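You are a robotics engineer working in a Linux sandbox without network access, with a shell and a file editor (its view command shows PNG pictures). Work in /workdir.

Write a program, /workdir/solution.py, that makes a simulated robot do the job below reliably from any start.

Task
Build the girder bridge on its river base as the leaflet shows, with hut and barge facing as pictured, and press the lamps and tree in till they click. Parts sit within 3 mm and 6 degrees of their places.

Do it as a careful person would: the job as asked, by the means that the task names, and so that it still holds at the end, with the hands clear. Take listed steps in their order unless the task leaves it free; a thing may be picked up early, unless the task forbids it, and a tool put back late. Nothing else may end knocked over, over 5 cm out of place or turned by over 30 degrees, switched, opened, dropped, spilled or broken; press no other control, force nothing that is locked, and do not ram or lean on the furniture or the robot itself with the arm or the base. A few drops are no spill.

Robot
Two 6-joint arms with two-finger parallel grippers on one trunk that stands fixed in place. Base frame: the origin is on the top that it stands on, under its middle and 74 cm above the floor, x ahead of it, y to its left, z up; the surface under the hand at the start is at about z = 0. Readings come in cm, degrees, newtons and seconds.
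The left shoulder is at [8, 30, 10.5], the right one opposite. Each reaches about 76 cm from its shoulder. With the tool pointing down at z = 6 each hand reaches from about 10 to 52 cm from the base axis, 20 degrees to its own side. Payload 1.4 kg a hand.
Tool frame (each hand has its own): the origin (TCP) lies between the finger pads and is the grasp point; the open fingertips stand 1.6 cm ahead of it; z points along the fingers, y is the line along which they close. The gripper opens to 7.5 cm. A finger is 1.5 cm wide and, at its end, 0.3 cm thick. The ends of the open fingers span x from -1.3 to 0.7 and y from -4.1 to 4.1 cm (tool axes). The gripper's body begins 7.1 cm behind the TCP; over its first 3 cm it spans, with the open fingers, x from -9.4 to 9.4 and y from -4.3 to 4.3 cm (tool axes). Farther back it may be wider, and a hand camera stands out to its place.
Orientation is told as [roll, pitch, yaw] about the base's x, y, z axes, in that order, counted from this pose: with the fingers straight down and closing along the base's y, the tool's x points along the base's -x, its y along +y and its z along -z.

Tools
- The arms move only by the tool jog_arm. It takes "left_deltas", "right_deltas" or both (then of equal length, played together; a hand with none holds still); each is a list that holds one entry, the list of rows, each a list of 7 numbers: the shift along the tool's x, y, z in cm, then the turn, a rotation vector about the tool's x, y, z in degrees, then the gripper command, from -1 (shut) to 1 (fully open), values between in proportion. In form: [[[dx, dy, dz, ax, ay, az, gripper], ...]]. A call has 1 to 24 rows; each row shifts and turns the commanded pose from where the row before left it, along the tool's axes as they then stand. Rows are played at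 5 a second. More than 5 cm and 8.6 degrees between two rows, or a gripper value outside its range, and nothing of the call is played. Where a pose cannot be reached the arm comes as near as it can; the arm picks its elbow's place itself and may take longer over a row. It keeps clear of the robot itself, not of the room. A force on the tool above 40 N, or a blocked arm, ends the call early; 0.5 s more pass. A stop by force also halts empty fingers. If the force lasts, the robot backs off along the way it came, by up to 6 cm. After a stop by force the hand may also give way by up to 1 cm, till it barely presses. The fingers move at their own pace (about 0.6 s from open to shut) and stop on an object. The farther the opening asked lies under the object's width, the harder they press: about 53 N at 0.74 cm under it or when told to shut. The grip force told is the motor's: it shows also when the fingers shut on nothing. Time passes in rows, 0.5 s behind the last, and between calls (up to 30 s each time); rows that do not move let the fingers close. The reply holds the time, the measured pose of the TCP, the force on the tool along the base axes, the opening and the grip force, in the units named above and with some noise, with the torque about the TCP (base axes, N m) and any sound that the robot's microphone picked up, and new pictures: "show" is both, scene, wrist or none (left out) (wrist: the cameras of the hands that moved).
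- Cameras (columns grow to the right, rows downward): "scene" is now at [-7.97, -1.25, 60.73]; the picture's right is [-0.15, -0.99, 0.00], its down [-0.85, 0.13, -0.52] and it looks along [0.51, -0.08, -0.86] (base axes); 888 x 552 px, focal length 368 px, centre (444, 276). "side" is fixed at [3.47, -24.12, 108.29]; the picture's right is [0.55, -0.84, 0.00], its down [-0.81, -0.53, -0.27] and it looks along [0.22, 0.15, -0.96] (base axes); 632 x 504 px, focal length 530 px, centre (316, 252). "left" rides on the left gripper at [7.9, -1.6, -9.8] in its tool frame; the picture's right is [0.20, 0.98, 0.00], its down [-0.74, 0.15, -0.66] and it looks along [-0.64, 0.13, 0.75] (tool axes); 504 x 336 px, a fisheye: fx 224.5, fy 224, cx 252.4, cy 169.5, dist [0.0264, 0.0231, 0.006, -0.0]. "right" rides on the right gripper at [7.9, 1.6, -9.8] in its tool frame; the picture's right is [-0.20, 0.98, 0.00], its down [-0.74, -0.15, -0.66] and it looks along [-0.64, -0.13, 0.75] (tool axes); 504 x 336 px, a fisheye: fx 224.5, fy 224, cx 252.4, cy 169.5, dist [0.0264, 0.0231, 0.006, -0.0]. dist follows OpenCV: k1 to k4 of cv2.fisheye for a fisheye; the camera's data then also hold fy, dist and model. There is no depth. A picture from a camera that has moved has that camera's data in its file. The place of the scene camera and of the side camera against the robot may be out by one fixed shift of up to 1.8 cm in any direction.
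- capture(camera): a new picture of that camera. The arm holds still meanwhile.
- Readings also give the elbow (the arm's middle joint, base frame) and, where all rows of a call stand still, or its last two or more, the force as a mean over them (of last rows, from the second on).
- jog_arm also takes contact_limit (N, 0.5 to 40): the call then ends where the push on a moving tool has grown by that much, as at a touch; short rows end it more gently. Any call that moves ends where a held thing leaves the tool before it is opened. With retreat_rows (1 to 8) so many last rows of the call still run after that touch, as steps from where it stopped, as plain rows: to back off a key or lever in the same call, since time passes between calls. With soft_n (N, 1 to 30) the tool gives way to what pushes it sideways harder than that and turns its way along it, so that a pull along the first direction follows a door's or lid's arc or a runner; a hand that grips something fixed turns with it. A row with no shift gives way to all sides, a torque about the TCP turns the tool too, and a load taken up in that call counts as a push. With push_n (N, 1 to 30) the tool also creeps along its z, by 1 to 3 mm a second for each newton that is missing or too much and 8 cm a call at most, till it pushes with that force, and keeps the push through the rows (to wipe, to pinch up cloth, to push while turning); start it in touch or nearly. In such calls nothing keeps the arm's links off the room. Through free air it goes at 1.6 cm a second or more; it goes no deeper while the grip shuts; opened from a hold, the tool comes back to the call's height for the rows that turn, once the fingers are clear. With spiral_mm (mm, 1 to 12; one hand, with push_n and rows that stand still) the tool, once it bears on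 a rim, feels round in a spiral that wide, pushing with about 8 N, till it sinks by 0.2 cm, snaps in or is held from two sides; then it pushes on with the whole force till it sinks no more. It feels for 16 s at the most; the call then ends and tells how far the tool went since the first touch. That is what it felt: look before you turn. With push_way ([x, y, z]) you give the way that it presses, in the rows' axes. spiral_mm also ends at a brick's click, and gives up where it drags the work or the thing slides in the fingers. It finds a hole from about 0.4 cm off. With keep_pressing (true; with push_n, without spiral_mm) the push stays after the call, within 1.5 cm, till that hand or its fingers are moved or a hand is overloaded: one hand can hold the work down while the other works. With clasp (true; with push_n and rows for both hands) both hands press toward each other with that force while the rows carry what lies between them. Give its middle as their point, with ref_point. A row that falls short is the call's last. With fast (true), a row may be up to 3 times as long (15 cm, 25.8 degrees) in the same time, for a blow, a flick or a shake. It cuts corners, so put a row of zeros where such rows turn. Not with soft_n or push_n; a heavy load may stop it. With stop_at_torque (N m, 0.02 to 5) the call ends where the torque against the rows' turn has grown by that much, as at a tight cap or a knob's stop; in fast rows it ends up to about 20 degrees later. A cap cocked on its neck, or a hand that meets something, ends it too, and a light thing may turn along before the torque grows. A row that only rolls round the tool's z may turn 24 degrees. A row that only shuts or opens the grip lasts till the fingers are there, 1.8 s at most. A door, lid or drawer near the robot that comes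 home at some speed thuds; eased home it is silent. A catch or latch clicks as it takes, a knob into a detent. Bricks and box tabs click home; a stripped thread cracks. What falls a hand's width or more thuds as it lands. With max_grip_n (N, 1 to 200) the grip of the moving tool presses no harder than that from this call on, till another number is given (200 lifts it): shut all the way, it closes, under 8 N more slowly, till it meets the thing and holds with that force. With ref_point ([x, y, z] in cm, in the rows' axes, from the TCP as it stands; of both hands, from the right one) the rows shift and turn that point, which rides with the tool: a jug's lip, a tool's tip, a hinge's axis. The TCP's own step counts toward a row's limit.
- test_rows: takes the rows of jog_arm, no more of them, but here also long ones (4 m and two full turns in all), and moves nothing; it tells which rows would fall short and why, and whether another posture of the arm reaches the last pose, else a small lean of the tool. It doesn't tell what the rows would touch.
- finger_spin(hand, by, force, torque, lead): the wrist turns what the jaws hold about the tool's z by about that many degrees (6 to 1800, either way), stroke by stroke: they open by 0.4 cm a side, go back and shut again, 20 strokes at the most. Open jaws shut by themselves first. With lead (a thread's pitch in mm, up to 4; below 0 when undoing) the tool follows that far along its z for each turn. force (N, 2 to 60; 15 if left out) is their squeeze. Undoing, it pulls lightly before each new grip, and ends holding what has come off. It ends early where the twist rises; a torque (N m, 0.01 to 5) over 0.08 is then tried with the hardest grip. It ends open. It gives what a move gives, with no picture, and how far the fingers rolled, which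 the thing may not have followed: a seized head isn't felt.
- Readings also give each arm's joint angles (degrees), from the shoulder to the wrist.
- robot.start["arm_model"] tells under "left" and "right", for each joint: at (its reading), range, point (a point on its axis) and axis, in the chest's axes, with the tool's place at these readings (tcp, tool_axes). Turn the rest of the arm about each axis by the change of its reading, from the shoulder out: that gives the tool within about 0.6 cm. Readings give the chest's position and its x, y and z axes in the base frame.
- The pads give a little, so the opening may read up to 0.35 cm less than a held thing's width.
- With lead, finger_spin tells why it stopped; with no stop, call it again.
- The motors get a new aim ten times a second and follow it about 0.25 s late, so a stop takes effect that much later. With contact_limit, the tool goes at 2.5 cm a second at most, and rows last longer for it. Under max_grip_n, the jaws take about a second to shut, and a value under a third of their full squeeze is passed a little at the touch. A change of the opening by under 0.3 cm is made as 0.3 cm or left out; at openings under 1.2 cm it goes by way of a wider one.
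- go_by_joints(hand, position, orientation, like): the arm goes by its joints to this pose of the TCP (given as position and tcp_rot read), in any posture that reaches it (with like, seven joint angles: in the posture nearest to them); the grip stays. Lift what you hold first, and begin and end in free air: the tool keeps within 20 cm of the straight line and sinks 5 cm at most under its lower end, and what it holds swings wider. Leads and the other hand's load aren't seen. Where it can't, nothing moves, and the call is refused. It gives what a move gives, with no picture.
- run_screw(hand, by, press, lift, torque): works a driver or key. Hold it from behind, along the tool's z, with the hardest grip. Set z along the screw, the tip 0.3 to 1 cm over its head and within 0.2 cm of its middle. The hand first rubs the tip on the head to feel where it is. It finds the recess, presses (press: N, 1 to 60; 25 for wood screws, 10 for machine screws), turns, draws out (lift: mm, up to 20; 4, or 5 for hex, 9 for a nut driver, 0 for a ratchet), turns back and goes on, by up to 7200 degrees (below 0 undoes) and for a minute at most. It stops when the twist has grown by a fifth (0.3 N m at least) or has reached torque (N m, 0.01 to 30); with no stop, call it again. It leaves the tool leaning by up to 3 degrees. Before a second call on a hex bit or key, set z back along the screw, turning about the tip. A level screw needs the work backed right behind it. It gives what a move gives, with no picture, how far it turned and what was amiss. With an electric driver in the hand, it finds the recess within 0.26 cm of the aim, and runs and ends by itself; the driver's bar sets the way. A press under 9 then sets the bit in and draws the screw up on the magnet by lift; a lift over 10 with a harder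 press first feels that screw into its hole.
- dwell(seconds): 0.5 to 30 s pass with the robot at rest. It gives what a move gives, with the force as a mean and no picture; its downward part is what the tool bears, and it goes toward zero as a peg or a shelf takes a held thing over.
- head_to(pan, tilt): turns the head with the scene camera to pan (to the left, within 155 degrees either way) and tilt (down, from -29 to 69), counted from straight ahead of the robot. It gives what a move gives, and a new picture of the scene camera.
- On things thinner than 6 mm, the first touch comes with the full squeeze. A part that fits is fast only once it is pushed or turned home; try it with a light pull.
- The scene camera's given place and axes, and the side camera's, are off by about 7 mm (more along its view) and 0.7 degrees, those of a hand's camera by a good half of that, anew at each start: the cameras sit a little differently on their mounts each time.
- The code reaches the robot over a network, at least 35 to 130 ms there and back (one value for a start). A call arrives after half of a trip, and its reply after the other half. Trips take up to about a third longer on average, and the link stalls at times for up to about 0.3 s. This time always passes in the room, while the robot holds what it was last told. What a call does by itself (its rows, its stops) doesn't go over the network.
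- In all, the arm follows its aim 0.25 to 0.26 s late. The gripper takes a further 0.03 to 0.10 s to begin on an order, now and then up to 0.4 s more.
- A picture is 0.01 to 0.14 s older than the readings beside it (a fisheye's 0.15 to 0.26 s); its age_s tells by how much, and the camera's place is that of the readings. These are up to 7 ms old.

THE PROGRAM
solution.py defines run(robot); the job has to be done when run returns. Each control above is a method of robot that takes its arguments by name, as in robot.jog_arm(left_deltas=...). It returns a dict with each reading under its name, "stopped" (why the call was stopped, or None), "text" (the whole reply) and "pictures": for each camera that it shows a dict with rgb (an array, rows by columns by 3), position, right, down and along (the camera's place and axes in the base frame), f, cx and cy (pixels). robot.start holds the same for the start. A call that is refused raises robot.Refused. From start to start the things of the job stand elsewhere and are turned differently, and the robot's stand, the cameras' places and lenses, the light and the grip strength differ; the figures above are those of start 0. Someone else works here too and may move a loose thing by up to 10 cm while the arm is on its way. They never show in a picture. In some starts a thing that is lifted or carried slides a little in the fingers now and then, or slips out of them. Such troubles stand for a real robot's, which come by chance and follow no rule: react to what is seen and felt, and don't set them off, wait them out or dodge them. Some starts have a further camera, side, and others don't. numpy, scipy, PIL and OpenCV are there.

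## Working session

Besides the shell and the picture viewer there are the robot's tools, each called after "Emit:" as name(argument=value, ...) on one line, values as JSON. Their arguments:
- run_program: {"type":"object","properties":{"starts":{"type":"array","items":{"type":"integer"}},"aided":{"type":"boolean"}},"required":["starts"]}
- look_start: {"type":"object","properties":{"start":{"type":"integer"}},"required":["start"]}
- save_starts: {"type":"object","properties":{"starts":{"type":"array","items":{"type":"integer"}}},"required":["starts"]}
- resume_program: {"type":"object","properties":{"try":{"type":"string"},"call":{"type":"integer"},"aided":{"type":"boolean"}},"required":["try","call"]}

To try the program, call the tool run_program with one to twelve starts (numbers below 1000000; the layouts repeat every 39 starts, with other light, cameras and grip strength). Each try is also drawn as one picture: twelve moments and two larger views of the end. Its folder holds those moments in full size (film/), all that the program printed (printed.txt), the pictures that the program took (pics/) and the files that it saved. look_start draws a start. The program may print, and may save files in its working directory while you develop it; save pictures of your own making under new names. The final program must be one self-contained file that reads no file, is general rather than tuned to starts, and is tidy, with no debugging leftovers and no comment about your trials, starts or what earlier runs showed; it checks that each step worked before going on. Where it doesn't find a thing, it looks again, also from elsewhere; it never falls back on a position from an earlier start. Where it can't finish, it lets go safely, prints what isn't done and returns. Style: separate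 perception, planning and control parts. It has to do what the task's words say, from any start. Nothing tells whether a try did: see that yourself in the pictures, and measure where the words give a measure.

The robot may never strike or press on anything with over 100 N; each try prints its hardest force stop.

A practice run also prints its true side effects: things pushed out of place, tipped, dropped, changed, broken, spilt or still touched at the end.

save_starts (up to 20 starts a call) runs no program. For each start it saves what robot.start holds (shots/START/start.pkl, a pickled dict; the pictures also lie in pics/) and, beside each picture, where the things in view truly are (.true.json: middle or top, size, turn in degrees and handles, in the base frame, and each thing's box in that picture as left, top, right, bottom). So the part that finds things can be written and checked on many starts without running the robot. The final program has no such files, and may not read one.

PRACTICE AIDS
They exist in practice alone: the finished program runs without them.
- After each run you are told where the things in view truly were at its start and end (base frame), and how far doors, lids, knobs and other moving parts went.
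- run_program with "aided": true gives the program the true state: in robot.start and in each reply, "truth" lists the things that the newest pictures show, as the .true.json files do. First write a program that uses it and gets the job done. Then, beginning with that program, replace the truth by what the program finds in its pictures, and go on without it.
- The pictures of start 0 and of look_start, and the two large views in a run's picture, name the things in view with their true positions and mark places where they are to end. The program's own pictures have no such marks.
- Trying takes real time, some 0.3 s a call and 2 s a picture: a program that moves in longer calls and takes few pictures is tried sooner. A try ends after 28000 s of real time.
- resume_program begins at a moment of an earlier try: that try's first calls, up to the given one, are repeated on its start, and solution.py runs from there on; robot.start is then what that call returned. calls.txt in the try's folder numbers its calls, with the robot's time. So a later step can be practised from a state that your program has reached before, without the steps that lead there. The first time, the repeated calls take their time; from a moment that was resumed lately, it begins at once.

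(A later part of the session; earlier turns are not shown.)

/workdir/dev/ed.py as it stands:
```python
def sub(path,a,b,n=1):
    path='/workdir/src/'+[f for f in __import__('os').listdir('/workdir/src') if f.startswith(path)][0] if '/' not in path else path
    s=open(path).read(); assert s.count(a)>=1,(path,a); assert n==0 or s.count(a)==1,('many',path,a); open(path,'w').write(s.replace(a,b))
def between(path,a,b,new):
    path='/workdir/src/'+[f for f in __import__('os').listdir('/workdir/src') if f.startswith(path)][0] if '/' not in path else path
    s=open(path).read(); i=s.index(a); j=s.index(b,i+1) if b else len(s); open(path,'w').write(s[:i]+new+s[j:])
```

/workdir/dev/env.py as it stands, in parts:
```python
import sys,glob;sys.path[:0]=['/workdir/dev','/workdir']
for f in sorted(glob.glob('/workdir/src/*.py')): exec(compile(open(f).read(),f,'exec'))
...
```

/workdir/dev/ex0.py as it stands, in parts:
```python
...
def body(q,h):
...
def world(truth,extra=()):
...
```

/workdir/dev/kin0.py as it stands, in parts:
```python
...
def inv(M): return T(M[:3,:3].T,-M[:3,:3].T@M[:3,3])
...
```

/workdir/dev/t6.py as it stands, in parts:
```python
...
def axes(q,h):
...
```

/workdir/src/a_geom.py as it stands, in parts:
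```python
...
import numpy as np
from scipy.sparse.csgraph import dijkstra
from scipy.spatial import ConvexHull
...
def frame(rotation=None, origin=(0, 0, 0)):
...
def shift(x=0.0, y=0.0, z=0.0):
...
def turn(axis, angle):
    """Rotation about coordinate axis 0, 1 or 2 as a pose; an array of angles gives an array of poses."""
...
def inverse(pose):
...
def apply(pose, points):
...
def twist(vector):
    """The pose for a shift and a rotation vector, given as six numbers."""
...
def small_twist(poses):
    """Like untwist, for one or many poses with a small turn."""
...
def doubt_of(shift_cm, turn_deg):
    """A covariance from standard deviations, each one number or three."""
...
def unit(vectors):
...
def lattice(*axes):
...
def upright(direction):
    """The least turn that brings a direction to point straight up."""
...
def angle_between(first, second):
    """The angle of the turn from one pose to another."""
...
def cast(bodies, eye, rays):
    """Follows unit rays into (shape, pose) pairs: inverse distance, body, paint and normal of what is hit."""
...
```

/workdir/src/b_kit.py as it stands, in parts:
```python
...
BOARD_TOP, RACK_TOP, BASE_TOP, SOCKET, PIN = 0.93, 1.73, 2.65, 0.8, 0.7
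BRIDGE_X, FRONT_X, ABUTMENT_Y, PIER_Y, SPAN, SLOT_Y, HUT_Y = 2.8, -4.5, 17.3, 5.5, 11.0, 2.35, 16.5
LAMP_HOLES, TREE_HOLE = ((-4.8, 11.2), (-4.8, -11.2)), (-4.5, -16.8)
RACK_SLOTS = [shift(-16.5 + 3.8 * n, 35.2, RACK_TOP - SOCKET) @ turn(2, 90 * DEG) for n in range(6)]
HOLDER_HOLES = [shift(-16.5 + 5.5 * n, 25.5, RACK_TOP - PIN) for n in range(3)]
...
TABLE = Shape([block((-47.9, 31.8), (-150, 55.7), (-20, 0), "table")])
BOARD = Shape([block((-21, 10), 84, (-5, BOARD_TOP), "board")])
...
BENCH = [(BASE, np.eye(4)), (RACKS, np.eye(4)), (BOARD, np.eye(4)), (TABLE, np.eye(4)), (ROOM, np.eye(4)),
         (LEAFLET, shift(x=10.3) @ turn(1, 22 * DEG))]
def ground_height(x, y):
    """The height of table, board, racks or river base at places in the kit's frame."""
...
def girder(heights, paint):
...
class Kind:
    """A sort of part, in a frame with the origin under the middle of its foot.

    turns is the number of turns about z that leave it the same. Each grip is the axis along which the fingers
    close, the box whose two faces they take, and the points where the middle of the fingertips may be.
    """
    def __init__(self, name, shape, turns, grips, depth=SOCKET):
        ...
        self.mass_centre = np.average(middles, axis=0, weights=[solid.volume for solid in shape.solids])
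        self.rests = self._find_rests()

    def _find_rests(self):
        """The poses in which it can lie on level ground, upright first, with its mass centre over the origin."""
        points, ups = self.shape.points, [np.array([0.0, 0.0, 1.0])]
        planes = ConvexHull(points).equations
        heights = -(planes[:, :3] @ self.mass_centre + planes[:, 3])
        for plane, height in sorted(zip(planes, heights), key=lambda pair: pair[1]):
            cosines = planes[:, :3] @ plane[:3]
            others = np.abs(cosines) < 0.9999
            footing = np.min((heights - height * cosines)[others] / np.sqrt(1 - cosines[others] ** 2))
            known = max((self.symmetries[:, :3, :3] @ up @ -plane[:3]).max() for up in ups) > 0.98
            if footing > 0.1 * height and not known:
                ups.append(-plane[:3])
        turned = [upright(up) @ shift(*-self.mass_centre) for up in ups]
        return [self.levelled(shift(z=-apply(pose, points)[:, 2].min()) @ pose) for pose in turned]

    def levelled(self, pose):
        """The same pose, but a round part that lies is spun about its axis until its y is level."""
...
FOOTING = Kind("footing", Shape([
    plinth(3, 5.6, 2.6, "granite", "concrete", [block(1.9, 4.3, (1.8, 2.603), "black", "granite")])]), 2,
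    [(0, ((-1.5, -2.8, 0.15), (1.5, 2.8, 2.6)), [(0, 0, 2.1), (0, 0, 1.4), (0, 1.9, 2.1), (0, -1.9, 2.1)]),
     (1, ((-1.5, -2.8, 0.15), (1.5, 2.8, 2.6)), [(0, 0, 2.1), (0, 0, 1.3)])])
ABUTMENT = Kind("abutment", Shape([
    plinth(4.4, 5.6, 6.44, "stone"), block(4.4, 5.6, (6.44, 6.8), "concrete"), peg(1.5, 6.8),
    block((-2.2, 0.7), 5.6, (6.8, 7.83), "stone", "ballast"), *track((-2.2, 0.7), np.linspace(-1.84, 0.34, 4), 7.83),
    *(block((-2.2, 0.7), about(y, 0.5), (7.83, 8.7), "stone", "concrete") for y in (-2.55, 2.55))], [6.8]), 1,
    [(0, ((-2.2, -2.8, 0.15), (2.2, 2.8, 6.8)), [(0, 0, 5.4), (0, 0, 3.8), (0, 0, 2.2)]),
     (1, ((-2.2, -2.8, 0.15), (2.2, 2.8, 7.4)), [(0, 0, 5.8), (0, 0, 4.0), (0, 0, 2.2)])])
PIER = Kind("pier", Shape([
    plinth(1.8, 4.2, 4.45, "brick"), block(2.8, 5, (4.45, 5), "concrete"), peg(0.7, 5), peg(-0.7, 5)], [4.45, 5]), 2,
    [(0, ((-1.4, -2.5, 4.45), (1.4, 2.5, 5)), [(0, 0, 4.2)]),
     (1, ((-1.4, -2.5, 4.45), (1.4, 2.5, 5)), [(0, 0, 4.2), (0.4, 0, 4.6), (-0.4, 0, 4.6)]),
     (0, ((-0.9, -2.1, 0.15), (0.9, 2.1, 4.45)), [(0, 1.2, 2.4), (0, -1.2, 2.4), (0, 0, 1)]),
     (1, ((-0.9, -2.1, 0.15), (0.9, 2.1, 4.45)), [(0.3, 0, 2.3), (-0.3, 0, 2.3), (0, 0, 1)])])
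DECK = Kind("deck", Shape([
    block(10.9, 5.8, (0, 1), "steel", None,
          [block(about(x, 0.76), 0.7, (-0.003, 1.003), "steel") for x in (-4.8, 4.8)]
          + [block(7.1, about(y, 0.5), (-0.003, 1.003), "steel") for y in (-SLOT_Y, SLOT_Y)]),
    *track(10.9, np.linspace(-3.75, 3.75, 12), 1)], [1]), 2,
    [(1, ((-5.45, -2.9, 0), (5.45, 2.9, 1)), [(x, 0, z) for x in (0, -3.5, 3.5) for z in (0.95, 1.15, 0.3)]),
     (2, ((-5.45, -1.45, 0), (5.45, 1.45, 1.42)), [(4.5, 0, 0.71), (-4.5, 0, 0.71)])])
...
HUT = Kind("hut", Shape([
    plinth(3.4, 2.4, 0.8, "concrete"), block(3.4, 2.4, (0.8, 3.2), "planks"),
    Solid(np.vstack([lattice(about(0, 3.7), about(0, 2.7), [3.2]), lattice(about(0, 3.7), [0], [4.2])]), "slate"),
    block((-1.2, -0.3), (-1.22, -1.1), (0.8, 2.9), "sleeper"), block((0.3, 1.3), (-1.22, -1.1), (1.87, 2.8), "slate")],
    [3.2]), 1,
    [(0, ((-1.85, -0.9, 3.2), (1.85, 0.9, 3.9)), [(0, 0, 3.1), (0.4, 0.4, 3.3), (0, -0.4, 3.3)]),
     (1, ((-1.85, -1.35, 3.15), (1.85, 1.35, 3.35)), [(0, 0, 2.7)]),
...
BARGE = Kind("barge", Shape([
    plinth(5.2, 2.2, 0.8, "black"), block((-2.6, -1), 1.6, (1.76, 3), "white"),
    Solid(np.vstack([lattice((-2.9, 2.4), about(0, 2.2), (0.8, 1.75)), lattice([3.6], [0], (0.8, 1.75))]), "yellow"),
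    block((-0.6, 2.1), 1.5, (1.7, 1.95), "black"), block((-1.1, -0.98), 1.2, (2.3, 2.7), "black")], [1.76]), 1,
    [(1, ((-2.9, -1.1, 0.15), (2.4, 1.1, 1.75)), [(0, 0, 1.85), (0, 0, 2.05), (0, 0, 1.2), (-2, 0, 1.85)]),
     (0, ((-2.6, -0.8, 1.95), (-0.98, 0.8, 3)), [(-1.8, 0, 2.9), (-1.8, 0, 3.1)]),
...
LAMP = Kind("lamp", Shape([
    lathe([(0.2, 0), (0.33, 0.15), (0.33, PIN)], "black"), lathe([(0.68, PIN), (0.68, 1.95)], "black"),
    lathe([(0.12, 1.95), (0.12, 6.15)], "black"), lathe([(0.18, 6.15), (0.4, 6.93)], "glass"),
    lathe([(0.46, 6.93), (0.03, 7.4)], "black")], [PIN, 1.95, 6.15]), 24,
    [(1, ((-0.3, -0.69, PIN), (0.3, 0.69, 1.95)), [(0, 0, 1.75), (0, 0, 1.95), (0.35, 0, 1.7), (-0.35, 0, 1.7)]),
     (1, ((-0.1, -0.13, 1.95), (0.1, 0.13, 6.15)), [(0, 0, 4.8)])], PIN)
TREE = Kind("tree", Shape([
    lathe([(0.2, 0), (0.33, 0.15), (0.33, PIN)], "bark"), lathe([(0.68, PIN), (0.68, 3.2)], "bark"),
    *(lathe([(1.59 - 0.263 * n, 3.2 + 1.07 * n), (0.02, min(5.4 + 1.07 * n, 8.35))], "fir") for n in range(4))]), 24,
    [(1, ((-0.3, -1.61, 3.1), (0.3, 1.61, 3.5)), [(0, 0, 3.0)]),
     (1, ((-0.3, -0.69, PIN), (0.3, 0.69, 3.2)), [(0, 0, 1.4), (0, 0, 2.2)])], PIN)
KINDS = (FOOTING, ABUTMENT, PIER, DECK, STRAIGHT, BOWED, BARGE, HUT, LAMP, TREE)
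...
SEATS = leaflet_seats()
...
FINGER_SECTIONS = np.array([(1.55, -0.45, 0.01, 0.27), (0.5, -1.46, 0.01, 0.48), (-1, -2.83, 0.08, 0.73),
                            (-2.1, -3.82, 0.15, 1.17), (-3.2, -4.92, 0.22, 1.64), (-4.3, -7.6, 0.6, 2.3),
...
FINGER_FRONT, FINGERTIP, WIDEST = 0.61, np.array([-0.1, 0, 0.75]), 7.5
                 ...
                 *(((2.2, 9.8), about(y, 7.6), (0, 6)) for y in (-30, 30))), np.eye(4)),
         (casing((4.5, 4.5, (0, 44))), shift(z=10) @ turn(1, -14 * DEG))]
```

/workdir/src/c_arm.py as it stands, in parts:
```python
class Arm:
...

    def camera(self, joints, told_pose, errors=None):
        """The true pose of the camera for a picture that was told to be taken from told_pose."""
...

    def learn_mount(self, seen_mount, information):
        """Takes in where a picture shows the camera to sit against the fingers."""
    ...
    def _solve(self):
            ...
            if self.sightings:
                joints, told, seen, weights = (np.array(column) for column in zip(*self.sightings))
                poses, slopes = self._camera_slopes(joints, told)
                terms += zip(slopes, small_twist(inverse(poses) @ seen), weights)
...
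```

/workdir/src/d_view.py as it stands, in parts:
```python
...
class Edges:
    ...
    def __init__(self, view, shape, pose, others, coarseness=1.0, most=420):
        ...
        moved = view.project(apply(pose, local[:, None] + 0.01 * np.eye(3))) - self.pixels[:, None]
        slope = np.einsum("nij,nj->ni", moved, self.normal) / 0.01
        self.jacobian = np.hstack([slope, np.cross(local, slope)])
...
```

```bash
cd /workdir; python - <<'E'
import sys;sys.path.insert(0,'dev')
from ed import *
sub('b_','(0, 44))), shift(z=10) @ turn(1, -14 * DEG))','(0, 46))), shift(z=10) @ turn(1, -19 * DEG))')
between('c_','    def camera(self','    def learn_mount','''    def _camera(self, joints, errors):
        return self.links(joints, errors)[..., 5, :, :] @ self.told_mount @ twist(errors[self.MOUNT])

    def _camera_slopes(self, joints):
        """The camera poses, and how they move in their own axes with each error."""
        poses = self._camera(joints, self.errors)
        moved = [small_twist(inverse(poses) @ self._camera(joints, self.errors + step)) / 1e-5
                 for step in np.eye(len(self.errors)) * 1e-5]
        return poses, np.stack(moved, axis=-1)

    def camera_doubt(self):
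        """The covariance of the camera's present pose in its own axes."""
        slopes = self._camera_slopes(self.joints)[1]
        return slopes @ self.covariance @ slopes.T + doubt_of(0.05, 0.1)

    def learn_camera(self, seen_pose, information):
        """Takes in where a picture shows the camera to be; information is in the camera's axes."""
        weight = np.linalg.inv(np.linalg.inv(information / 2 + np.eye(6) * 1e-3) + doubt_of(0.04, 0.06))
        self.sightings = [old for old in self.sightings if np.abs(old[0] - self.joints).max() > 4 * DEG]
        self.sightings.append((self.joints, seen_pose, weight))
        self._solve()

''')
sub('c_','joints, told, seen, weights =','joints, seen, weights =')
sub('c_','self._camera_slopes(joints, told)','self._camera_slopes(joints)')
sub('b_','self.rests = self._find_rests()','self.rests, self.steady_rests = [], []\n        self._find_rests()')
between('b_','    def _find_rests','    def levelled','''    def _find_rests(self):
        """Lists the poses in which it can lie on level ground, with its mass centre over the origin."""
        planes = ConvexHull(self.shape.points).equations
        heights = -(planes[:, :3] @ self.mass_centre + planes[:, 3])
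        for down, height in sorted(zip(planes[:, :3], heights), key=lambda pair: pair[1]):
            cosines = planes[:, :3] @ down
            others = np.abs(cosines) < 0.9999
            margin = np.min((heights - height * cosines)[others] / np.sqrt(1 - cosines[others] ** 2)) / height
            twins = self.symmetries[:, :3, :3] @ down
            if margin > 0.1 - 0.1 * (down[2] < -0.999) and all((twins @ r[2, :3]).min() > -0.98 for r in self.rests):
                self.rests.append(self.levelled(shift(z=height) @ upright(-down) @ shift(*-self.mass_centre)))
                self.steady_rests += self.rests[-1:] * int(margin > 0.22)

''')
E
cat > src/c_world.py <<'E'
class Part:
    """A part that has been found: slack is how far off its pose may be, seat where it has been built in."""

    def __init__(self, kind, pose, slack):
        self.kind, self.pose, self.slack, self.seat = kind, pose, slack, None

    @property
    def centre(self):
        return apply(self.pose, self.kind.shape.centre)


class World:
    """All that is known of the room. Until the parts are found, the air just above the table counts as taken."""

    UNKNOWN = casing((300, 300, (0, 10)))

    def __init__(self, arms):
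        self.arms, self.parts, self.unknown = arms, [], [(self.UNKNOWN, np.eye(4))]
        self.stand = np.eye(4)

    def fixtures(self):
        return BENCH + [(shape, self.stand @ pose) for shape, pose in STAND]

    def bodies(self, without=()):
        """Everything that shows in pictures, but for the given arms, parts and shapes."""
        return ([body for arm in self.arms if arm not in without for body in arm.bodies() if body[0] not in without]
                + [(part.kind.shape, part.pose) for part in self.parts if part not in without]
                + [body for body in self.fixtures() if body[0] not in without])

    def obstacles(self, without=()):
        """Everything that an arm can run into, as (shape, pose, padding)."""
        return ([(*body, 0.0) for body in self.fixtures() + self.unknown if body[0] not in without]
                + [(*body, 1.0) for arm in self.arms if arm not in without for body in arm.bodies()]
                + [(part.kind.shape, part.pose, part.slack) for part in self.parts if part not in without])

    def loose(self, kind=None):
        return [part for part in self.parts if part.seat is None and kind in (None, part.kind)]

    def seated(self, seat):
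        return next((part for part in self.parts if part.seat is seat), None)

    def missing(self):
        """The kinds of which fewer have been found than the bridge needs."""
        return [kind for kind in KINDS
                if sum(part.kind is kind for part in self.parts) < sum(seat.kind is kind for seat in SEATS)]


E
cat > src/g_plan.py <<'E'
# ======================================================================================================
# Planning
# ======================================================================================================

UP = np.array([0.0, 0.0, 1.0])
JOINT_REACH = np.array([45, 45, 35, 22, 17, 11])
LIFT, TRANSIT_ROOM = 3.6, 2.0


def skin(shape, spacing):
    """Points all over the faces of a shape's boxes."""
    points = []
    for low, high in shape.boxes:
        grid = lattice(*(np.linspace(a, b, int((b - a) / spacing) + 2) for a, b in zip(low, high)))
        points.append(grid[((grid == low) | (grid == high)).any(axis=1)])
    return np.vstack(points)


def finger_skin(side):
    points = []
    for z in (1.55, 1.2, 0.8, 0.4, -0.1, -0.6, -1.2, -1.8, -2.5, -3.2, -4, -4.7, -6):
        rear, *faces = (np.interp(-z, -FINGER_SECTIONS[:, 0], column) for column in FINGER_SECTIONS.T[1:])
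        points += [(x, side * y, z) for x in np.linspace(rear, FINGER_FRONT, int(4.6 - 0.9 * z)) for y in faces]
    return np.array(points)


class Probe:
    """Points on moving bodies, in small clusters. Each group is a frame's number, the room it wants, and points."""

    SIZE = 24

    def __init__(self, groups):
        clusters = [(number, room, cluster) for number, room, points in groups for cluster in self._split(points)]
        self.frames, self.room, points = (np.array(column) for column in zip(*clusters))
        self.centres = (points.min(axis=1) + points.max(axis=1)) / 2
        self.radii = np.linalg.norm(points - self.centres[:, None], axis=2).max(axis=1) + self.room
        self.points = np.swapaxes(points, 1, 2).astype(np.float32)

    def _split(self, points):
        if len(points) <= self.SIZE:
            return [np.resize(points, (self.SIZE, 3))]
        ordered = points[np.argsort(points[:, np.ptp(points, axis=0).argmax()])]
        return [cluster for half in np.array_split(ordered, 2) for cluster in self._split(half)]


@functools.cache
def arm_probe(load=None, links=True):
    """The probe for the frames of Arm.frames, with a part of the given kind in the hand."""
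    groups = [(5, 0.2, skin(LINKS[5], 1.5)), (6, 0.3, skin(CAMERA, 1.3)), (7, 0, finger_skin(1)),
              (8, 0, finger_skin(-1))]
    if links:
        groups += [(number, 0.4, skin(LINKS[number], 3.2)) for number in (2, 3, 4)]
        groups.append((1, 0.4, np.array([point for point in skin(LINKS[1], 3.2) if point[2] > 8])))
    return Probe(groups + ([(9, 0, skin(load.shape, 1.0))] if load else []))


@functools.cache
def hand_corners(load=None):
    tips = lattice([0], [0], [1.5])
    return Probe([(5, 0, skin(LINKS[5], 20)), (6, 0, skin(CAMERA, 20)), (7, 0, tips), (8, 0, tips)]
                 + ([(9, 0.5, skin(load.shape, 4))] if load else []))


class Space:
    """Obstacles as boxes, from (shape, pose, padding) triples."""

    def __init__(self, obstacles):
        poses = np.array([pose for shape, pose, _ in obstacles for _ in shape.boxes])
        boxes = np.vstack([shape.boxes for shape, _, _ in obstacles])
        self.padding = np.array([padding for shape, _, padding in obstacles for _ in shape.boxes])
        self.halves = (np.ptp(boxes, axis=1) / 2).astype(np.float32)
        poses[:, :3, 3] = apply(poses, boxes.mean(axis=1, keepdims=True))[:, 0]
        self.inverses, self.centres = inverse(poses)[:, :3].astype(np.float32), poses[:, :3, 3].astype(np.float32)
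        extents = np.einsum("nij,nj->ni", np.abs(poses[:, :3, :3]), self.halves) + self.padding[:, None]
        self.extents = extents.astype(np.float32)

    def clearance(self, probe, frames, enough):
        """For each set of frames the room around the probe, told exactly only up to enough."""
        frames = frames.astype(np.float32)
        centres = apply(frames[:, probe.frames], probe.centres[:, None])[:, :, 0].astype(np.float32)
        reach = (probe.radii + enough).astype(np.float32)
        middle, span = (centres.max(axis=0) + centres.min(axis=0)) / 2, np.ptp(centres, axis=0) / 2
        apart = np.abs(middle[:, None] - self.centres) - span[:, None] - self.extents
        cluster, box = np.nonzero(apart.max(axis=2) < reach[:, None])
        apart = np.abs(centres[:, cluster] - self.centres[box]) - self.extents[box]
        case, pair = np.nonzero(functools.reduce(np.maximum, np.moveaxis(apart, 2, 0)) < reach[cluster])
        cluster, box = cluster[pair], box[pair]
        relative = self.inverses[box] @ frames[case, probe.frames[cluster]]
        beyond = np.abs(relative[:, :, :3] @ probe.points[cluster] + relative[:, :, 3:]) - self.halves[box, :, None]
        outside = np.sqrt(np.sum(np.maximum(beyond, 0) ** 2, axis=1).min(axis=1))
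        distance = outside + np.minimum(beyond.max(axis=1).min(axis=1), 0) - self.padding[box] - probe.room[cluster]
        room = np.full(len(frames), float(enough))
        np.minimum.at(room, case, distance)
        return room


OWN_LINKS = [Space([(shape, np.eye(4), 0.0)]) for shape in LINKS[:3]]


def arm_room(space, frames, load=None, enough=TRANSIT_ROOM):
    """The room between an arm and the obstacles, or between its hand and its own links."""
    room = space.clearance(arm_probe(load), frames, enough)
    for number, link in enumerate(OWN_LINKS):
        room = np.minimum(room, link.clearance(hand_corners(load), inverse(frames[:, [number]]) @ frames, enough))
    return room


def joint_distance(first, second):
    """Roughly how far the hand travels between two sets of joint angles."""
    return np.linalg.norm((first - second) * JOINT_REACH, axis=-1)


def cheapest_route(costs, goals):
    """The route from node 0 to the nearest goal (None if there is none), and each node's cost to that goal."""
    remaining, following, _ = dijkstra(costs, False, goals, return_predecessors=True, min_only=True)
    route = [0]
    while following[route[-1]] >= 0:
        route.append(following[route[-1]])
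    return (route if np.isfinite(remaining[0]) else None), remaining


def plan_path(world, arm, goal, gap):
    """Joint angles to pass on a free way to the goal, from a roadmap that is examined only where it is used."""
    space, load = Space(world.obstacles([arm, arm.load])), arm.load and arm.load.kind
    ends = np.array([arm.joints, goal])
    end_room = arm_room(space, arm.frames(ends, gap), load)

    def free(joints):
        near_ends = np.minimum(end_room, 0.7 * end_room) - 0.05 + 0.1 * joint_distance(joints[:, None], ends)
        wanted = np.minimum(near_ends.min(axis=1), TRANSIT_ROOM - 0.01)
        return arm_room(space, arm.frames(joints, gap), load) > wanted

    nodes, verdicts = ends, {}
    for attempt in range(9):
        costs = joint_distance(nodes[:, None], nodes) + 12
        while True:
            for (a, b), verdict in verdicts.items():
                if not verdict:
                    costs[a, b] = costs[b, a] = np.inf
            route = cheapest_route(costs, [1])[0]
            if route is None or len(verdicts) > 45 * (attempt + 1):
                break
            for a, b in itertools.pairwise(route):
                if (a, b) not in verdicts:
                    shares = (1 - np.cos(np.linspace(0, math.pi, int(costs[a, b] / 1.8)))) / 2
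                    verdicts[a, b] = free(nodes[a] + shares[:, None] * (nodes[b] - nodes[a])).all()
                if not verdicts[a, b]:
                    break
            else:
                return nodes[route]
        near = arm.links(ends[np.arange(16) % 2])[:, 5]
        near[:, :3, 3] += RANDOM.uniform(3, 14, (16, 1)) * (UP + RANDOM.normal(0, 0.2 + 0.1 * attempt, (16, 3)))
        between = ends[0] + RANDOM.uniform(0, 1, (16, 1)) * (ends[1] - ends[0])
        between += RANDOM.uniform(0.1, 0.7, (16, 1)) * np.array([0, -1, -0.3, 0.3, 0, 0])
        fresh = np.vstack([arm.joints_for(near), between + RANDOM.normal(0, 0.05 + 0.05 * attempt, (16, 6))])
        fresh = np.clip(fresh[np.isfinite(fresh).all(axis=1)], arm.low + 3 * DEG, arm.high - 3 * DEG)
        nodes = np.vstack([nodes, fresh[free(fresh)]])
    return None


def plan_views(world, arm, target, distances, without=(), unlike=()):
    """Joint angles, best first, at which the hand's camera sees the target, if possible not from the given eyes."""
    azimuth, elevation, roll, distance = lattice(np.arange(16) * 22.5 * DEG, np.array([35, 48, 60, 75]) * DEG,
                                                 np.arange(-3, 4) * 20 * DEG, distances).T
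    cameras = turn(2, azimuth) @ turn(0, -90 * DEG - elevation) @ turn(2, roll)
    sight = cameras[:, :3, 2].copy()
    cameras[:, :3, 3] = target - sight * distance[:, None]
    joints = arm.joints_for(cameras @ turn(0, -14 * DEG) @ inverse(arm.mount))
    costs = 0.1 * distance + 0.012 * joint_distance(joints, arm.joints) + 2 * np.abs(elevation - 55 * DEG)
    for eye in unlike:
        costs += 4 * np.maximum(sight @ unit(target - eye), 0) ** 8
    chosen = np.flatnonzero(arm.leeway(joints) > 6 * DEG)
    chosen = chosen[np.argsort(costs[chosen])]
    space, bodies = Space(world.obstacles([*world.arms, arm.load])), world.bodies([*world.arms, *without])
    for start in range(0, len(chosen), 60):
        batch = chosen[start:start + 60]
        in_view = cast(bodies, target, -sight[batch])[0] * distance[batch] < 1
        room = arm_room(space, arm.frames(joints[batch], WIDEST), arm.load and arm.load.kind)
        for number in batch[in_view & (room > 1.8)]:
            yield costs[number], joints[number]


def hand_frames(arm, tools, gaps):
    """Like Arm.frames for the hand alone, from tool poses."""
    frames = arm.frames(np.tile(arm.joints, (len(tools), 1)), gaps)
    return tools[:, None] @ inverse(frames[:, 5:6]) @ frames


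@functools.cache
def grasps_of(kind):
    """All ways to hold a kind of part: the tool's poses in its frame, the widths, and a cost for each."""
    poses, widths, costs = [], [], []
    for axis, faces, cost, points in kind.grips:
        for point, sign, angle in itertools.product(points, (1, -1), np.arange(24) * 15 * DEG):
            closing, ahead = sign * np.eye(3)[axis], np.eye(3)[(axis + 1) % 3]
            pose = frame(np.array([np.cross(closing, ahead), closing, ahead]).T, point)
            pose = pose @ turn(1, angle) @ shift(*-FINGERTIP)
            if not poses or np.abs((kind.symmetries @ pose)[:, None] - poses).max(axis=(2, 3)).min() > 1e-6:
                poses.append(pose)
                widths.append(faces)
                costs.append(cost + 0.25 * math.hypot(*point[:2]))
    poses, widths, costs = np.array(poses), np.array(widths), np.array(costs)
    frames = hand_frames(Arm("left", shift(7.9, 0, -8.6)), poses, widths + 0.1)
    clear = Space([(kind.shape, np.eye(4), 0.0)]).clearance(arm_probe(None, False), frames, 0.1) > 0.01
    return poses[clear], widths[clear], costs[clear]


class Stance:
    """How an arm takes a part from a pose or leaves it there; away is the open hand's way back from it."""

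    def __init__(self, arm, pose, grasp, width, gap, away, in_air=False):
        self.arm, self.pose, self.grasp, self.width = arm, pose, grasp, width
        self.gap, self.away, self.in_air = gap, away, in_air


def posture_costs(arm, tools):
    """How awkward tool poses are for an arm; infinite where it cannot take them."""
    joints = arm.joints_for(tools)
    leeway = arm.leeway(joints) / DEG
    overlook = tools[:, 2, :3] @ unit(arm.mount[:3, 3])
    costs = (0.2 + (np.maximum(20 - leeway, 0) / 12) ** 2 + 1.5 * (1 + tools[:, 2, 2])
             + 3 * np.maximum(0.5 - overlook, 0) + 0.3 * joints[:, 4] ** 2)
    return np.where(leeway > 3, costs, np.inf)


class Transfer:
    """Finds the cheapest chain of stances that brings a part to one of the goal poses.

    The graph has a node for each stop (a pose in which the part rests) and for each hold (an arm with a grasp).
    Stops link the holds that work there, and holds of different arms are linked by hand-overs in the air.
    Links are first priced by the arm's posture alone and examined only when the cheapest route uses them.
    """

    LEG, HANDOVER, BATCH = 2.5, 9.0, 28

    def __init__(self, world, part, goals, stopovers=(), handovers=False, shunned=()):
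        self.world, self.part, self.goals = world, part, list(range(1, len(goals) + 1))
        self.space = Space(world.obstacles([*world.arms, part]))
        self.itself = Space([(part.kind.shape, np.eye(4), 0.0)])
        self.grasps, self.widths, self.grasp_costs = grasps_of(part.kind)
        holder = next((arm for arm in world.arms if arm.load is part), None)
        if holder:
            self.grasps = np.concatenate([self.grasps, [inverse(holder.hold)]])
            self.widths, self.grasp_costs = np.append(self.widths, holder.gap + 0.2), np.append(self.grasp_costs, 0)
        self.count = len(self.grasps)
        self.poses = np.array([part.kind.levelled(part.pose), *goals, *stopovers])[:, None] @ part.kind.symmetries
        self.costs = np.concatenate([self._estimate(arm, shunned) for arm in world.arms], axis=2)
        self.stances, self.meetings = {}, {}
        self.examined = np.zeros(self.costs.shape, bool)
        if holder:
            self.costs[0], self.examined[0] = np.inf, True
            self.costs[0, 0, (world.arms.index(holder) + 1) * self.count - 1] = 0.1
        self.passes = self._estimate_passes() if handovers else np.full((self.count, self.count), np.inf)
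        self.cost, self.chain = self._solve()

    def _estimate(self, arm, shunned):
        corners = apply(self.grasps, np.vstack([lattice((-9.5, 0), (-4.3, 4.3), [-7]), arm.mount[:3, 3]]))
        costs = np.full((*self.poses.shape[:2], self.count), np.inf)
        for stop, twins in enumerate(self.poses):
            twin, grasp = np.nonzero((corners @ twins[:, 2, :3].T + twins[:, 2, 3]).min(axis=1).T > 0.5)
            tools = twins[twin] @ self.grasps[grasp]
            cost = posture_costs(arm, tools) + self.grasp_costs[grasp] * (1 if stop in self.goals else 0.4)
            for other_arm, tool in shunned:
                apart = angle_between(tools, tool) / (35 * DEG) + np.linalg.norm((tools - tool)[:, :3, 3], axis=1) / 4
                cost += 4 * (other_arm is arm) * np.maximum(1 - apart, 0)
            costs[stop, twin, grasp] = cost + self.LEG * (stop > len(self.goals))
        return costs

    def _estimate_passes(self):
        tips, ahead = apply(self.grasps, FINGERTIP[None])[:, 0], self.grasps[:, :3, 2]
        likely = (ahead @ ahead.T < 0.1) & (np.linalg.norm(tips[:, None] - tips, axis=2) > 1.5)
        return np.where(likely, self.HANDOVER + 1 + ahead @ ahead.T, np.inf)

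    def _solve(self):
        stops = len(self.poses)
        for _ in range(120):
            links = self.costs.min(axis=1)
            (stop, hold), (left, right) = np.nonzero(np.isfinite(links)), np.nonzero(np.isfinite(self.passes))
            graph = csr_array((np.append(links[stop, hold], self.passes[left, right]),
                               (np.append(stop, stops + left), stops + np.append(hold, self.count + right))),
                              shape=(stops + 2 * self.count,) * 2)
            route, remaining = cheapest_route(graph, self.goals)
            if route is None:
                break
            spent, chain, sound = dijkstra(graph, False, 0), [], True
            for a, b in itertools.pairwise(route):
                if min(a, b) >= stops:
                    pair = min(a, b) - stops, max(a, b) - stops - self.count
                    if pair not in self.meetings and sound:
                        self._examine_pass(*pair)
                        sound = False
                    chain += self.meetings.get(pair, [])[::1 if a < b else -1]
                    continue
                stop, hold = min(a, b), max(a, b) - stops
                link = stop, self.costs[stop, :, hold].argmin(), hold
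                if not self.examined[link]:
                    self._examine_stop(stop, np.minimum(spent[stop] + remaining[stops:], remaining[stop] + spent[stops:]))
                    sound = False
                chain.append(self.stances.get(link))
            if sound:
                return remaining[0], chain
        return np.inf, None

    def _examine_stop(self, stop, further_costs):
        """Examines the most promising stances at a stop: the grip, the lift and the open hand's ways back."""
        promise = np.where(self.examined[stop], np.inf, self.costs[stop] + further_costs)
        best = np.argsort(promise, axis=None)[:min(self.BATCH, np.isfinite(promise).sum())]
        twins, holds = np.unravel_index(best, promise.shape)
        self.examined[stop, twins, holds] = True
        for side, arm in enumerate(self.world.arms):
            twin, hold = twins[holds // self.count == side], holds[holds // self.count == side]
            if not len(hold):
                continue
            poses, grasps, widths = self.poses[stop, twin], self.grasps[hold % self.count], self.widths[hold % self.count]
            gaps = np.minimum(widths + (0.9 if stop in self.goals else 1.4), WIDEST)
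            tools = poses @ grasps
            room = self._room(arm, tools, gaps, np.tile(LIFT * UP, (len(hold), 1)), (0, 0.3, 0.65, 1))
            aways, away_room = np.zeros((len(hold), 3)), np.full(len(hold), -1.0)
            for rise in (0, 0.5, 1):
                open_cases = np.flatnonzero((room > 0.03) & (away_room < 0.4))
                if len(open_cases):
                    ways = unit(rise * UP - (1 - rise) * tools[open_cases, :3, 2])
                    beyond = apply(poses[open_cases], self.part.kind.shape.points) - apply(tools[open_cases], [FINGERTIP])
                    ways *= np.clip(np.einsum("npi,ni->np", beyond, ways).max(axis=1) + 2.4, 4, 8.5)[:, None]
                    found = self._room(arm, tools[open_cases], gaps[open_cases], ways, (0.2, 0.45, 0.7, 1), poses[open_cases])
                    better = found > away_room[open_cases]
                    aways[open_cases[better]], away_room[open_cases[better]] = ways[better], found[better]
            extra = 2 * (1 - room) ** 2 + 6 * np.maximum(0.4 - away_room, 0)
            self.costs[stop, twin, hold] += np.where(np.minimum(room, away_room) > 0.03, extra, np.inf)
            for number, link in enumerate(zip(twin, hold)):
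                self.stances[stop, *link] = Stance(arm, poses[number], grasps[number], widths[number], gaps[number],
                                                   aways[number])

    def _room(self, arm, tools, gaps, ways, shares, part_poses=None):
        """The least room of an open hand on straight ways, with the part as an obstacle if its poses are given."""
        moved = np.repeat(tools, len(shares), axis=0)
        moved[:, :3, 3] += (ways[:, None] * np.array(shares)[:, None]).reshape(-1, 3)
        joints = arm.joints_for(moved)
        frames = arm.frames(np.nan_to_num(joints), np.repeat(gaps, len(shares)))
        room = np.where(arm.leeway(joints) > 2 * DEG, arm_room(self.space, frames, None, 1.0), -1)
        if part_poses is not None:
            local = np.repeat(inverse(part_poses), len(shares), axis=0)[:, None] @ frames
            room = np.minimum(room, self.itself.clearance(arm_probe(None, False), local, 1.0))
        return room.reshape(len(tools), -1).min(axis=1)

    def _hand_room(self, side, grasp):
        """The room between one arm's hand in a grasp and the other's hand on its way into each grasp."""
        gaps = np.minimum(self.widths + 1.6, WIDEST)
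        frames = hand_frames(self.world.arms[side], self.grasps[[grasp] * 2], [gaps[grasp], self.widths[grasp]])
        hand = Space([(shape, pose, 0.0) for poses in frames for shape, pose in zip(ARM_SHAPES[5:], poses[5:])])
        other = self.world.arms[1 - side]
        return np.min([hand.clearance(arm_probe(None, False), hand_frames(other, self.grasps @ shift(z=-back), gaps), 1.0)
                       for back in (0, 2.5, 5)], axis=0)

    def _examine_pass(self, left, right):
        """Looks for a pose in the air in which both arms can hold the part with these grasps."""
        self.passes[left, self._hand_room(0, left) < 0.45] = np.inf
        self.passes[self._hand_room(1, right) < 0.45, right] = np.inf
        estimate, self.passes[left, right] = self.passes[left, right], np.inf
        if not np.isfinite(estimate):
            return
        angles = RANDOM.uniform(-math.pi, math.pi, (3, 3000))
        poses = turn(2, angles[0]) @ turn(1, np.arccos(angles[1] / math.pi)) @ turn(2, angles[2])
        poses[:, :3, 3] = apply(self.world.stand, RANDOM.uniform((16, -14, 18), (42, 14, 38), (3000, 3)))
        holds = list(zip(self.world.arms, (left, right)))
        leeway = np.min([arm.leeway(arm.joints_for(poses @ self.grasps[grasp])) for arm, grasp in holds], axis=0)
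        for number in np.argsort(-leeway)[:min(12, np.sum(leeway > 8 * DEG))]:
            pose, stances = poses[number], []
            for arm, grasp in holds:
                tool, width = pose @ self.grasps[grasp], self.widths[grasp]
                stances.append(Stance(arm, pose, self.grasps[grasp], width, min(width + 1.6, WIDEST),
                                      -5.5 * tool[:3, 2], True))
            if all(self._room(s.arm, (pose @ s.grasp)[None], [s.gap], s.away[None], (0, 0.3, 0.6, 1), pose[None]) > 0.3
                   for s in stances) and self._arms_apart(stances):
                self.passes[left, right] = estimate + max(0, 1 - leeway[number] / (20 * DEG))
                self.meetings[left, right] = stances
                return

    def _arms_apart(self, stances):
        """Whether each arm keeps well away from the room and from the links behind the other's hand."""
        frames = [s.arm.frames(s.arm.joints_for(s.pose @ s.grasp)[None], s.gap) for s in stances]
        links = [Space([(shape, pose, 0.0) for shape, pose in zip(LINKS[:5], poses[0])]) for poses in frames]
        return all(min(links[1 - side].clearance(arm_probe(), frames[side], 3), arm_room(self.space, frames[side], None, 3))
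                   > 2.2 for side in (0, 1))


def stopovers(world, part, spots=8, yaws=8):
    """Poses in which the part can be set down on free level ground."""
    radius = part.kind.shape.radius
    places = lattice(np.arange(-44, 8, 2.5), np.arange(-46, 52, 2.5))
    heights = np.array([ground_height(*(places + corner).T) for corner in lattice(*[(-radius, radius)] * 2)])
    places = np.column_stack([places, heights[0]])[(np.ptp(heights, axis=0) == 0) & (heights[0] <= BOARD_TOP)]
    places = places[np.all((places[:, :2] > np.array([TABLE.low[0], CABLES_Y]) + radius)
                           & (places[:, :2] < TABLE.high[:2] - radius - 2), axis=1)]
    frames = np.array([[shift(*place)] for place in places])
    room = Space(world.obstacles([*world.arms, part, TABLE, BOARD])).clearance(Probe([(0, 0, [UP])]), frames, radius + 6)
    reaches = np.array([np.linalg.norm(places[:, :2] - (arm.stand @ arm.foot)[:2, 3], axis=1) for arm in world.arms])
    merit = room - 0.1 * reaches.max(axis=0) - 0.1 * np.abs(reaches - 40).min(axis=0)
    merit[room < radius + 1] = -np.inf
    poses = []
    for _ in range(spots):
        if np.isfinite(merit.max()):
            place = places[merit.argmax()]
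            merit[np.linalg.norm(places - place, axis=1) < 9] = -np.inf
            turns = turn(2, RANDOM.uniform(0, 1) + np.arange(yaws) * 2 * math.pi / yaws)
            poses += [shift(*place) @ yaw @ rest for rest in part.kind.steady_rests for yaw in turns]
    return poses


E
python - <<'E'
import sys;sys.path.insert(0,'/workdir/dev')
from ed import *
sub('a_','from scipy.sparse.csgraph','from scipy.sparse import csr_array\nfrom scipy.sparse.csgraph')
sub('b_','LAMP_HOLES, TREE_HOLE =','CABLES_Y = -48\nLAMP_HOLES, TREE_HOLE =')
sub('b_','''close, the box whose two faces they take, and the points where the middle of the fingertips may be.''','''close, the width between them, a cost, and the points where the middle of the fingertips may be.''')
s=open('/workdir/src/b_kit.py').read()
def g(a,b,new):
    global s
    i=s.index(a);j=s.index(b,i);s=s[:i]+new+s[j:]
g('    [(0, ((-1.5, -2.8, 0.15)','ABUTMENT = ','''    [(0, 3.0, 0, [(0, 0, 2.1), (0, 0, 1.4), (0, 1.9, 2.1)]), (1, 5.6, 0.1, [(0, 0, 2.1), (0, 0, 1.3)])])
''')
g('    [(0, ((-2.2, -2.8, 0.15)','PIER = ','''    [(0, 4.4, 0, [(0, 0, 5.4), (0, 0, 3.8), (0, 0, 2.2)]), (1, 5.6, 0, [(0, 0, 5.8), (0, 0, 4.0), (0, 0, 2.2)])])
''')
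g('    [(0, ((-1.4, -2.5, 4.45)','DECK = ','''    [(0, 2.8, 0.1, [(0, 0, 4.2), (0, 1.2, 4.6)]), (1, 5.0, 0, [(0, 0, 4.2), (0.4, 0, 4.6)]),
     (0, 1.8, 0, [(0, 1.2, 2.4), (0, 0, 1)]), (1, 4.2, 0, [(0.3, 0, 2.3), (0, 0, 1)])])
''')
g('    [(1, ((-5.45, -2.9, 0)','HUT = ','''    [(1, 5.8, 0, [(x, 0, z) for x in (0, 3.5) for z in (0.95, 1.15, 0.3)]), (2, 1.42, 1, [(4.5, 0, 0.71)])])
STRAIGHT = Kind("straight girder", girder([3, 3], "green"), 2,
                [(1, 0.7, 0, [(x, 0, 2.2) for x in (0, 2, 4.2)]), (2, 3.0, 1, [(2.5, 0.6, 1.5), (-2.5, 0.6, 1.5)])])
BOWED = Kind("bowed girder", girder(4.2 - 1.8 * np.linspace(-1, 1, 11) ** 2, "blue"), 2,
             [(1, 0.7, 0, [(0, 0, 2.9), (0, 0, 2.2), (2, 0, 2.2), (4.2, 0, 2)]), (2, 4.2, 1, [(0, 0.6, 2.1)])])
''')
g('    [(0, ((-1.85, -0.9, 3.2)','BARGE = ','''    [(0, 3.7, 0, [(0, 0, 3.1), (0, 0.4, 3.3), (0, -0.4, 3.3)]), (1, 2.7, 1, [(0, 0, 2.7)]),
     (0, 3.4, 0, [(0, 0, 1), (0, 0.5, 2.1), (0, -0.5, 2.1)]), (1, 2.44, 0, [(0, 0, 1), (0.9, 0, 2.1), (-0.9, 0, 2.1)])])
''')
g('    [(1, ((-2.9, -1.1, 0.15)','LAMP = ','''    [(1, 2.2, 0, [(0, 0, 1.85), (0, 0, 2.05), (0, 0, 1.2), (-2, 0, 1.85)]),
     (0, 1.62, 0.5, [(-1.79, 0, 2.9), (-1.79, 0, 3.1)]), (2, 3.0, 1, [(-1.8, 0.3, 1.5), (-1.8, -0.3, 1.5)])])
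''')
g('    [(1, ((-0.3, -0.69, PIN), (0.3, 0.69, 1.95))','TREE = ','''    [(1, 1.38, 0, [(0, 0, 1.75), (0, 0, 1.95), (0.35, 0, 1.7)]), (1, 0.26, 2, [(0, 0, 4.8)])], PIN)
''')
g('    [(1, ((-0.3, -1.61','KINDS = ','''    [(1, 3.22, 0.5, [(0, 0, 3.0)]), (1, 1.38, 0, [(0, 0, 1.4), (0, 0, 2.0)])], PIN)
''')
open('/workdir/src/b_kit.py','w').write(s)
E
cat > dev/sim0.py <<'E'
"""offline worlds from truth"""
from env import *
import surv
kits=pickle.load(open('/workdir/dev/kits.pkl','rb'))
NAME={'pier footing':FOOTING,'stone abutment':ABUTMENT,'brick pier':PIER,'track deck':DECK,'straight girder':STRAIGHT,'bowed girder':BOWED,'lineside hut':HUT}
MOUNTS={'left':twist([7.864,-1.629,-9.799,-0.599,-0.488,1.304]),'right':twist([7.875,1.64,-9.734,-0.515,-0.633,1.69])}
def truth_world(s):
    S=inverse(kits[s]['K']);w=World([Arm(h,MOUNTS[h]) for h in HANDS]);w.stand=S;w.unknown=[]
    for a in w.arms: a.stand=S;a.joints=np.radians([75*a.side,-10,80,70,0,0])
    for t in surv.things(s):
        k=NAME.get(t['name'])
        if k is None or 'girder' in t['name']: continue
        c=apply(S,t['centre']);r=min(k.rests,key=lambda r:abs(math.acos(np.clip(r[2,2],-1,1))-t['tilt']*DEG))
        P=turn(2,t['yaw']*DEG)@r;P[:3,3]+=c-apply(P,k.shape.centre);P[2,3]=r[2,3]+ground_height(*c[:2]);w.parts.append(Part(k,P,.2))
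    for k,P in zip((STRAIGHT,BOWED,STRAIGHT,STRAIGHT,BOWED,STRAIGHT),RACK_SLOTS): w.parts.append(Part(k,P,.1))
    for P in HOLDER_HOLES[:2]: w.parts.append(Part(LAMP,P,.1))
    return w
def describe(ch):
    return ' '.join('%s%s(t%.0f w%.1f)'%(s.arm.hand[0],'*' if s.in_air else '',math.degrees(math.acos(-(s.pose@s.grasp)[2,2]*.999999)),s.width) for s in ch if s)
E
cat > dev/t23.py <<'E'
from sim0 import *
for k in KINDS: t=time.time();print(k.name,len(grasps_of(k)[0]),len(k.rests),len(k.steady_rests),round(time.time()-t,2))
for s in map(int,sys.argv[1:]):
    w=truth_world(s);print('start',s,kits[s]['K'][:2,3],len(w.parts))
    w.parts+= [Part(BARGE,shift(-26,10,0)@turn(2,1),.2),Part(TREE,shift(-26,-10,0),.2)]
    for seat in SEATS:
        t=time.time();L=w.loose(seat.kind)
        if not L: print(seat.name,'no part');p=Part(seat.kind,seat.pose,.05);p.seat=seat;w.parts.append(p);continue
        T=min((Transfer(w,p,[seat.pose]) for p in L),key=lambda T:T.cost);t1=time.time()-t
        if T.cost>12: T=min((Transfer(w,p,[seat.pose],stopovers(w,p),True) for p in L[:2]),key=lambda T:T.cost)
        t2=time.time()-t;n=[]
        if T.chain and len(T.chain)==2:
            a,b=T.chain;arm=a.arm
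            for o in w.arms:
                if o is not arm: o.joints=np.radians([75*o.side,-10,80,70,0,0])
            p=plan_path(w,arm,arm.joints_for(shift(*a.away)@a.pose@a.grasp),a.gap);n.append(p is not None and len(p))
            arm.joints=arm.joints_for(shift(z=LIFT)@a.pose@a.grasp);arm.load=T.part;arm.hold=inverse(a.grasp)
            p=plan_path(w,arm,arm.joints_for(shift(z=LIFT)@b.pose@b.grasp),a.width);n.append(p is not None and len(p))
            arm.load=None;arm.joints=arm.joints_for(shift(*b.away)@b.pose@b.grasp)
        print('%-30s %5.1f  %.1f %.1f %.1f'%(seat.name,T.cost,t1,t2,time.time()-t),n,describe(T.chain) if T.chain else ('FAIL',apply(kits[s]['K'],T.part.centre)))
        T.part.pose,T.part.seat,T.part.slack=seat.pose,seat,.05
E
cd dev; python t23.py 0 3
```

```text
footing 144 4 4 0.03
abutment 288 6 5 0.04
pier 236 4 4 0.06
deck 234 3 2 0.05
straight girder 205 3 2 0.03
bowed girder 183 2 1 0.03
barge 326 5 4 0.07
hut 358 7 5 0.09
lamp 104 2 1 0.05
tree 50 2 1 0.03
start 0 [42.2 -5. ] 18
left footing                     1.5  0.1 0.1 0.1 [2, 2] r(t15 w3.0) r(t15 w3.0)
right footing                    1.4  0.0 0.0 0.1 [3, 3] r(t0 w5.6) r(t0 w5.6)
left abutment                    4.5  0.1 0.1 0.1 [2, 3] r(t45 w4.4) r(t45 w4.4)
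right abutment                   0.5  0.0 0.0 0.1 [3, 2] r(t15 w4.4) r(t15 w4.4)
left pier                        1.7  0.1 0.1 0.1 [3, 3] r(t30 w5.0) r(t30 w5.0)
right pier                       3.9  0.1 0.1 0.2 [3, 3] l(t45 w5.0) l(t45 w5.0)
left deck                        3.4  0.1 0.1 0.2 [3, 3] l(t30 w5.8) l(t30 w5.8)
middle deck                      3.4  0.1 0.1 0.1 [2, 3] r(t30 w5.8) r(t30 w5.8)
right deck                       1.9  0.0 0.0 0.1 [3, 3] r(t15 w5.8) r(t15 w5.8)
rear left straight girder        4.1  0.1 0.1 0.2 [2, 3] l(t30 w0.7) l(t30 w0.7)
front left straight girder       4.3  0.1 0.1 0.1 [2, 3] l(t15 w0.7) l(t15 w0.7)
rear right straight girder      17.8  0.0 2.2 2.2 [] l(t30 w0.7) l*(t68 w0.7) r*(t89 w0.7) r(t75 w0.7)
front right straight girder     17.8  0.1 1.0 1.0 [] l(t15 w0.7) l*(t49 w0.7) r*(t72 w0.7) r(t75 w0.7)
rear middle bowed girder         6.6  0.1 0.1 0.2 [3, 3] l(t45 w0.7) l(t45 w0.7)
front middle bowed girder       16.1  0.1 1.0 1.0 [] l(t45 w0.7) l*(t76 w0.7) r*(t93 w0.7) r(t45 w0.7)
barge                            3.3  0.1 0.1 0.1 [2, 3] r(t30 w1.6) r(t30 w1.6)
hut                              1.7  0.0 0.0 0.1 [2, 3] l(t30 w3.7) l(t30 w3.7)
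left lamp                        1.7  0.6 0.6 0.6 [3, 3] l(t0 w1.4) l(t0 w1.4)
right lamp                       3.9  0.3 0.3 2.5 [False, 3] r(t45 w1.4) r(t45 w1.4)
tree                             1.7  0.1 0.1 0.1 [3, 3] r(t30 w3.2) r(t30 w3.2)
start 3 [37.2 30. ] 18
left footing                     1.1  0.1 0.1 0.1 [2, 2] l(t0 w5.6) l(t0 w5.6)
right footing                    3.8  0.1 0.1 0.2 [3, 3] l(t30 w5.6) l(t30 w5.6)
left abutment                    0.5  0.1 0.1 0.1 [2, 3] l(t15 w5.6) l(t15 w5.6)
right abutment                   1.8  0.0 0.0 0.1 [3, 2] l(t30 w5.6) l(t30 w5.6)
left pier                        0.5  0.1 0.1 0.1 [3, 3] l(t15 w5.0) l(t15 w5.0)
right pier                       1.8  0.0 0.0 0.1 [3, 3] l(t30 w2.8) l(t30 w2.8)
left deck                        1.4  0.1 0.1 0.1 [2, 3] l(t0 w5.8) l(t0 w5.8)
middle deck                      1.4  0.1 0.1 0.1 [3, 3] l(t0 w5.8) l(t0 w5.8)
right deck                       inf  0.1 0.2 0.2 [] ('FAIL', array([14.5 ,  8.1 ,  0.71]))
rear left straight girder       21.2  0.1 4.9 4.9 [] l(t0 w0.7) l*(t75 w0.7) r*(t100 w0.7) r*(t101 w0.7) l*(t79 w0.7) l(t15 w0.7)
front left straight girder       2.7  0.1 0.1 0.1 [3, 3] l(t0 w0.7) l(t0 w0.7)
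rear right straight girder      17.8  0.1 3.9 3.9 [] l(t30 w0.7) l*(t68 w0.7) r*(t75 w0.7) r(t75 w0.7)
front right straight girder     21.0  0.0 1.5 1.5 [] l(t15 w0.7) l*(t96 w0.7) r*(t97 w0.7) r*(t82 w0.7) l*(t98 w0.7) l(t0 w0.7)
rear middle bowed girder         inf  0.1 1.2 1.2 [] ('FAIL', array([24.5 , 65.2 ,  3.03]))
front middle bowed girder       19.0  0.0 0.8 0.8 [] l(t15 w0.7) l*(t107 w0.7) r*(t85 w0.7) r*(t99 w0.7) l*(t81 w0.7) l(t0 w0.7)
barge                            9.9  0.1 0.6 0.6 [] l(t30 w1.6) l(t30 w1.6) l(t30 w1.6) l(t30 w1.6)
hut                              7.1  0.1 0.6 0.6 [] l(t0 w3.7) l(t0 w3.7) l(t30 w3.7) l(t30 w3.7)
left lamp                        1.9  0.5 0.5 0.6 [3, 3] l(t0 w1.4) l(t0 w1.4)
right lamp                       1.7  0.4 0.4 0.4 [2, 3] l(t0 w1.4) l(t0 w1.4)
tree                             1.2  0.0 0.0 0.1 [2, 3] l(t0 w3.2) l(t0 w3.2)
```

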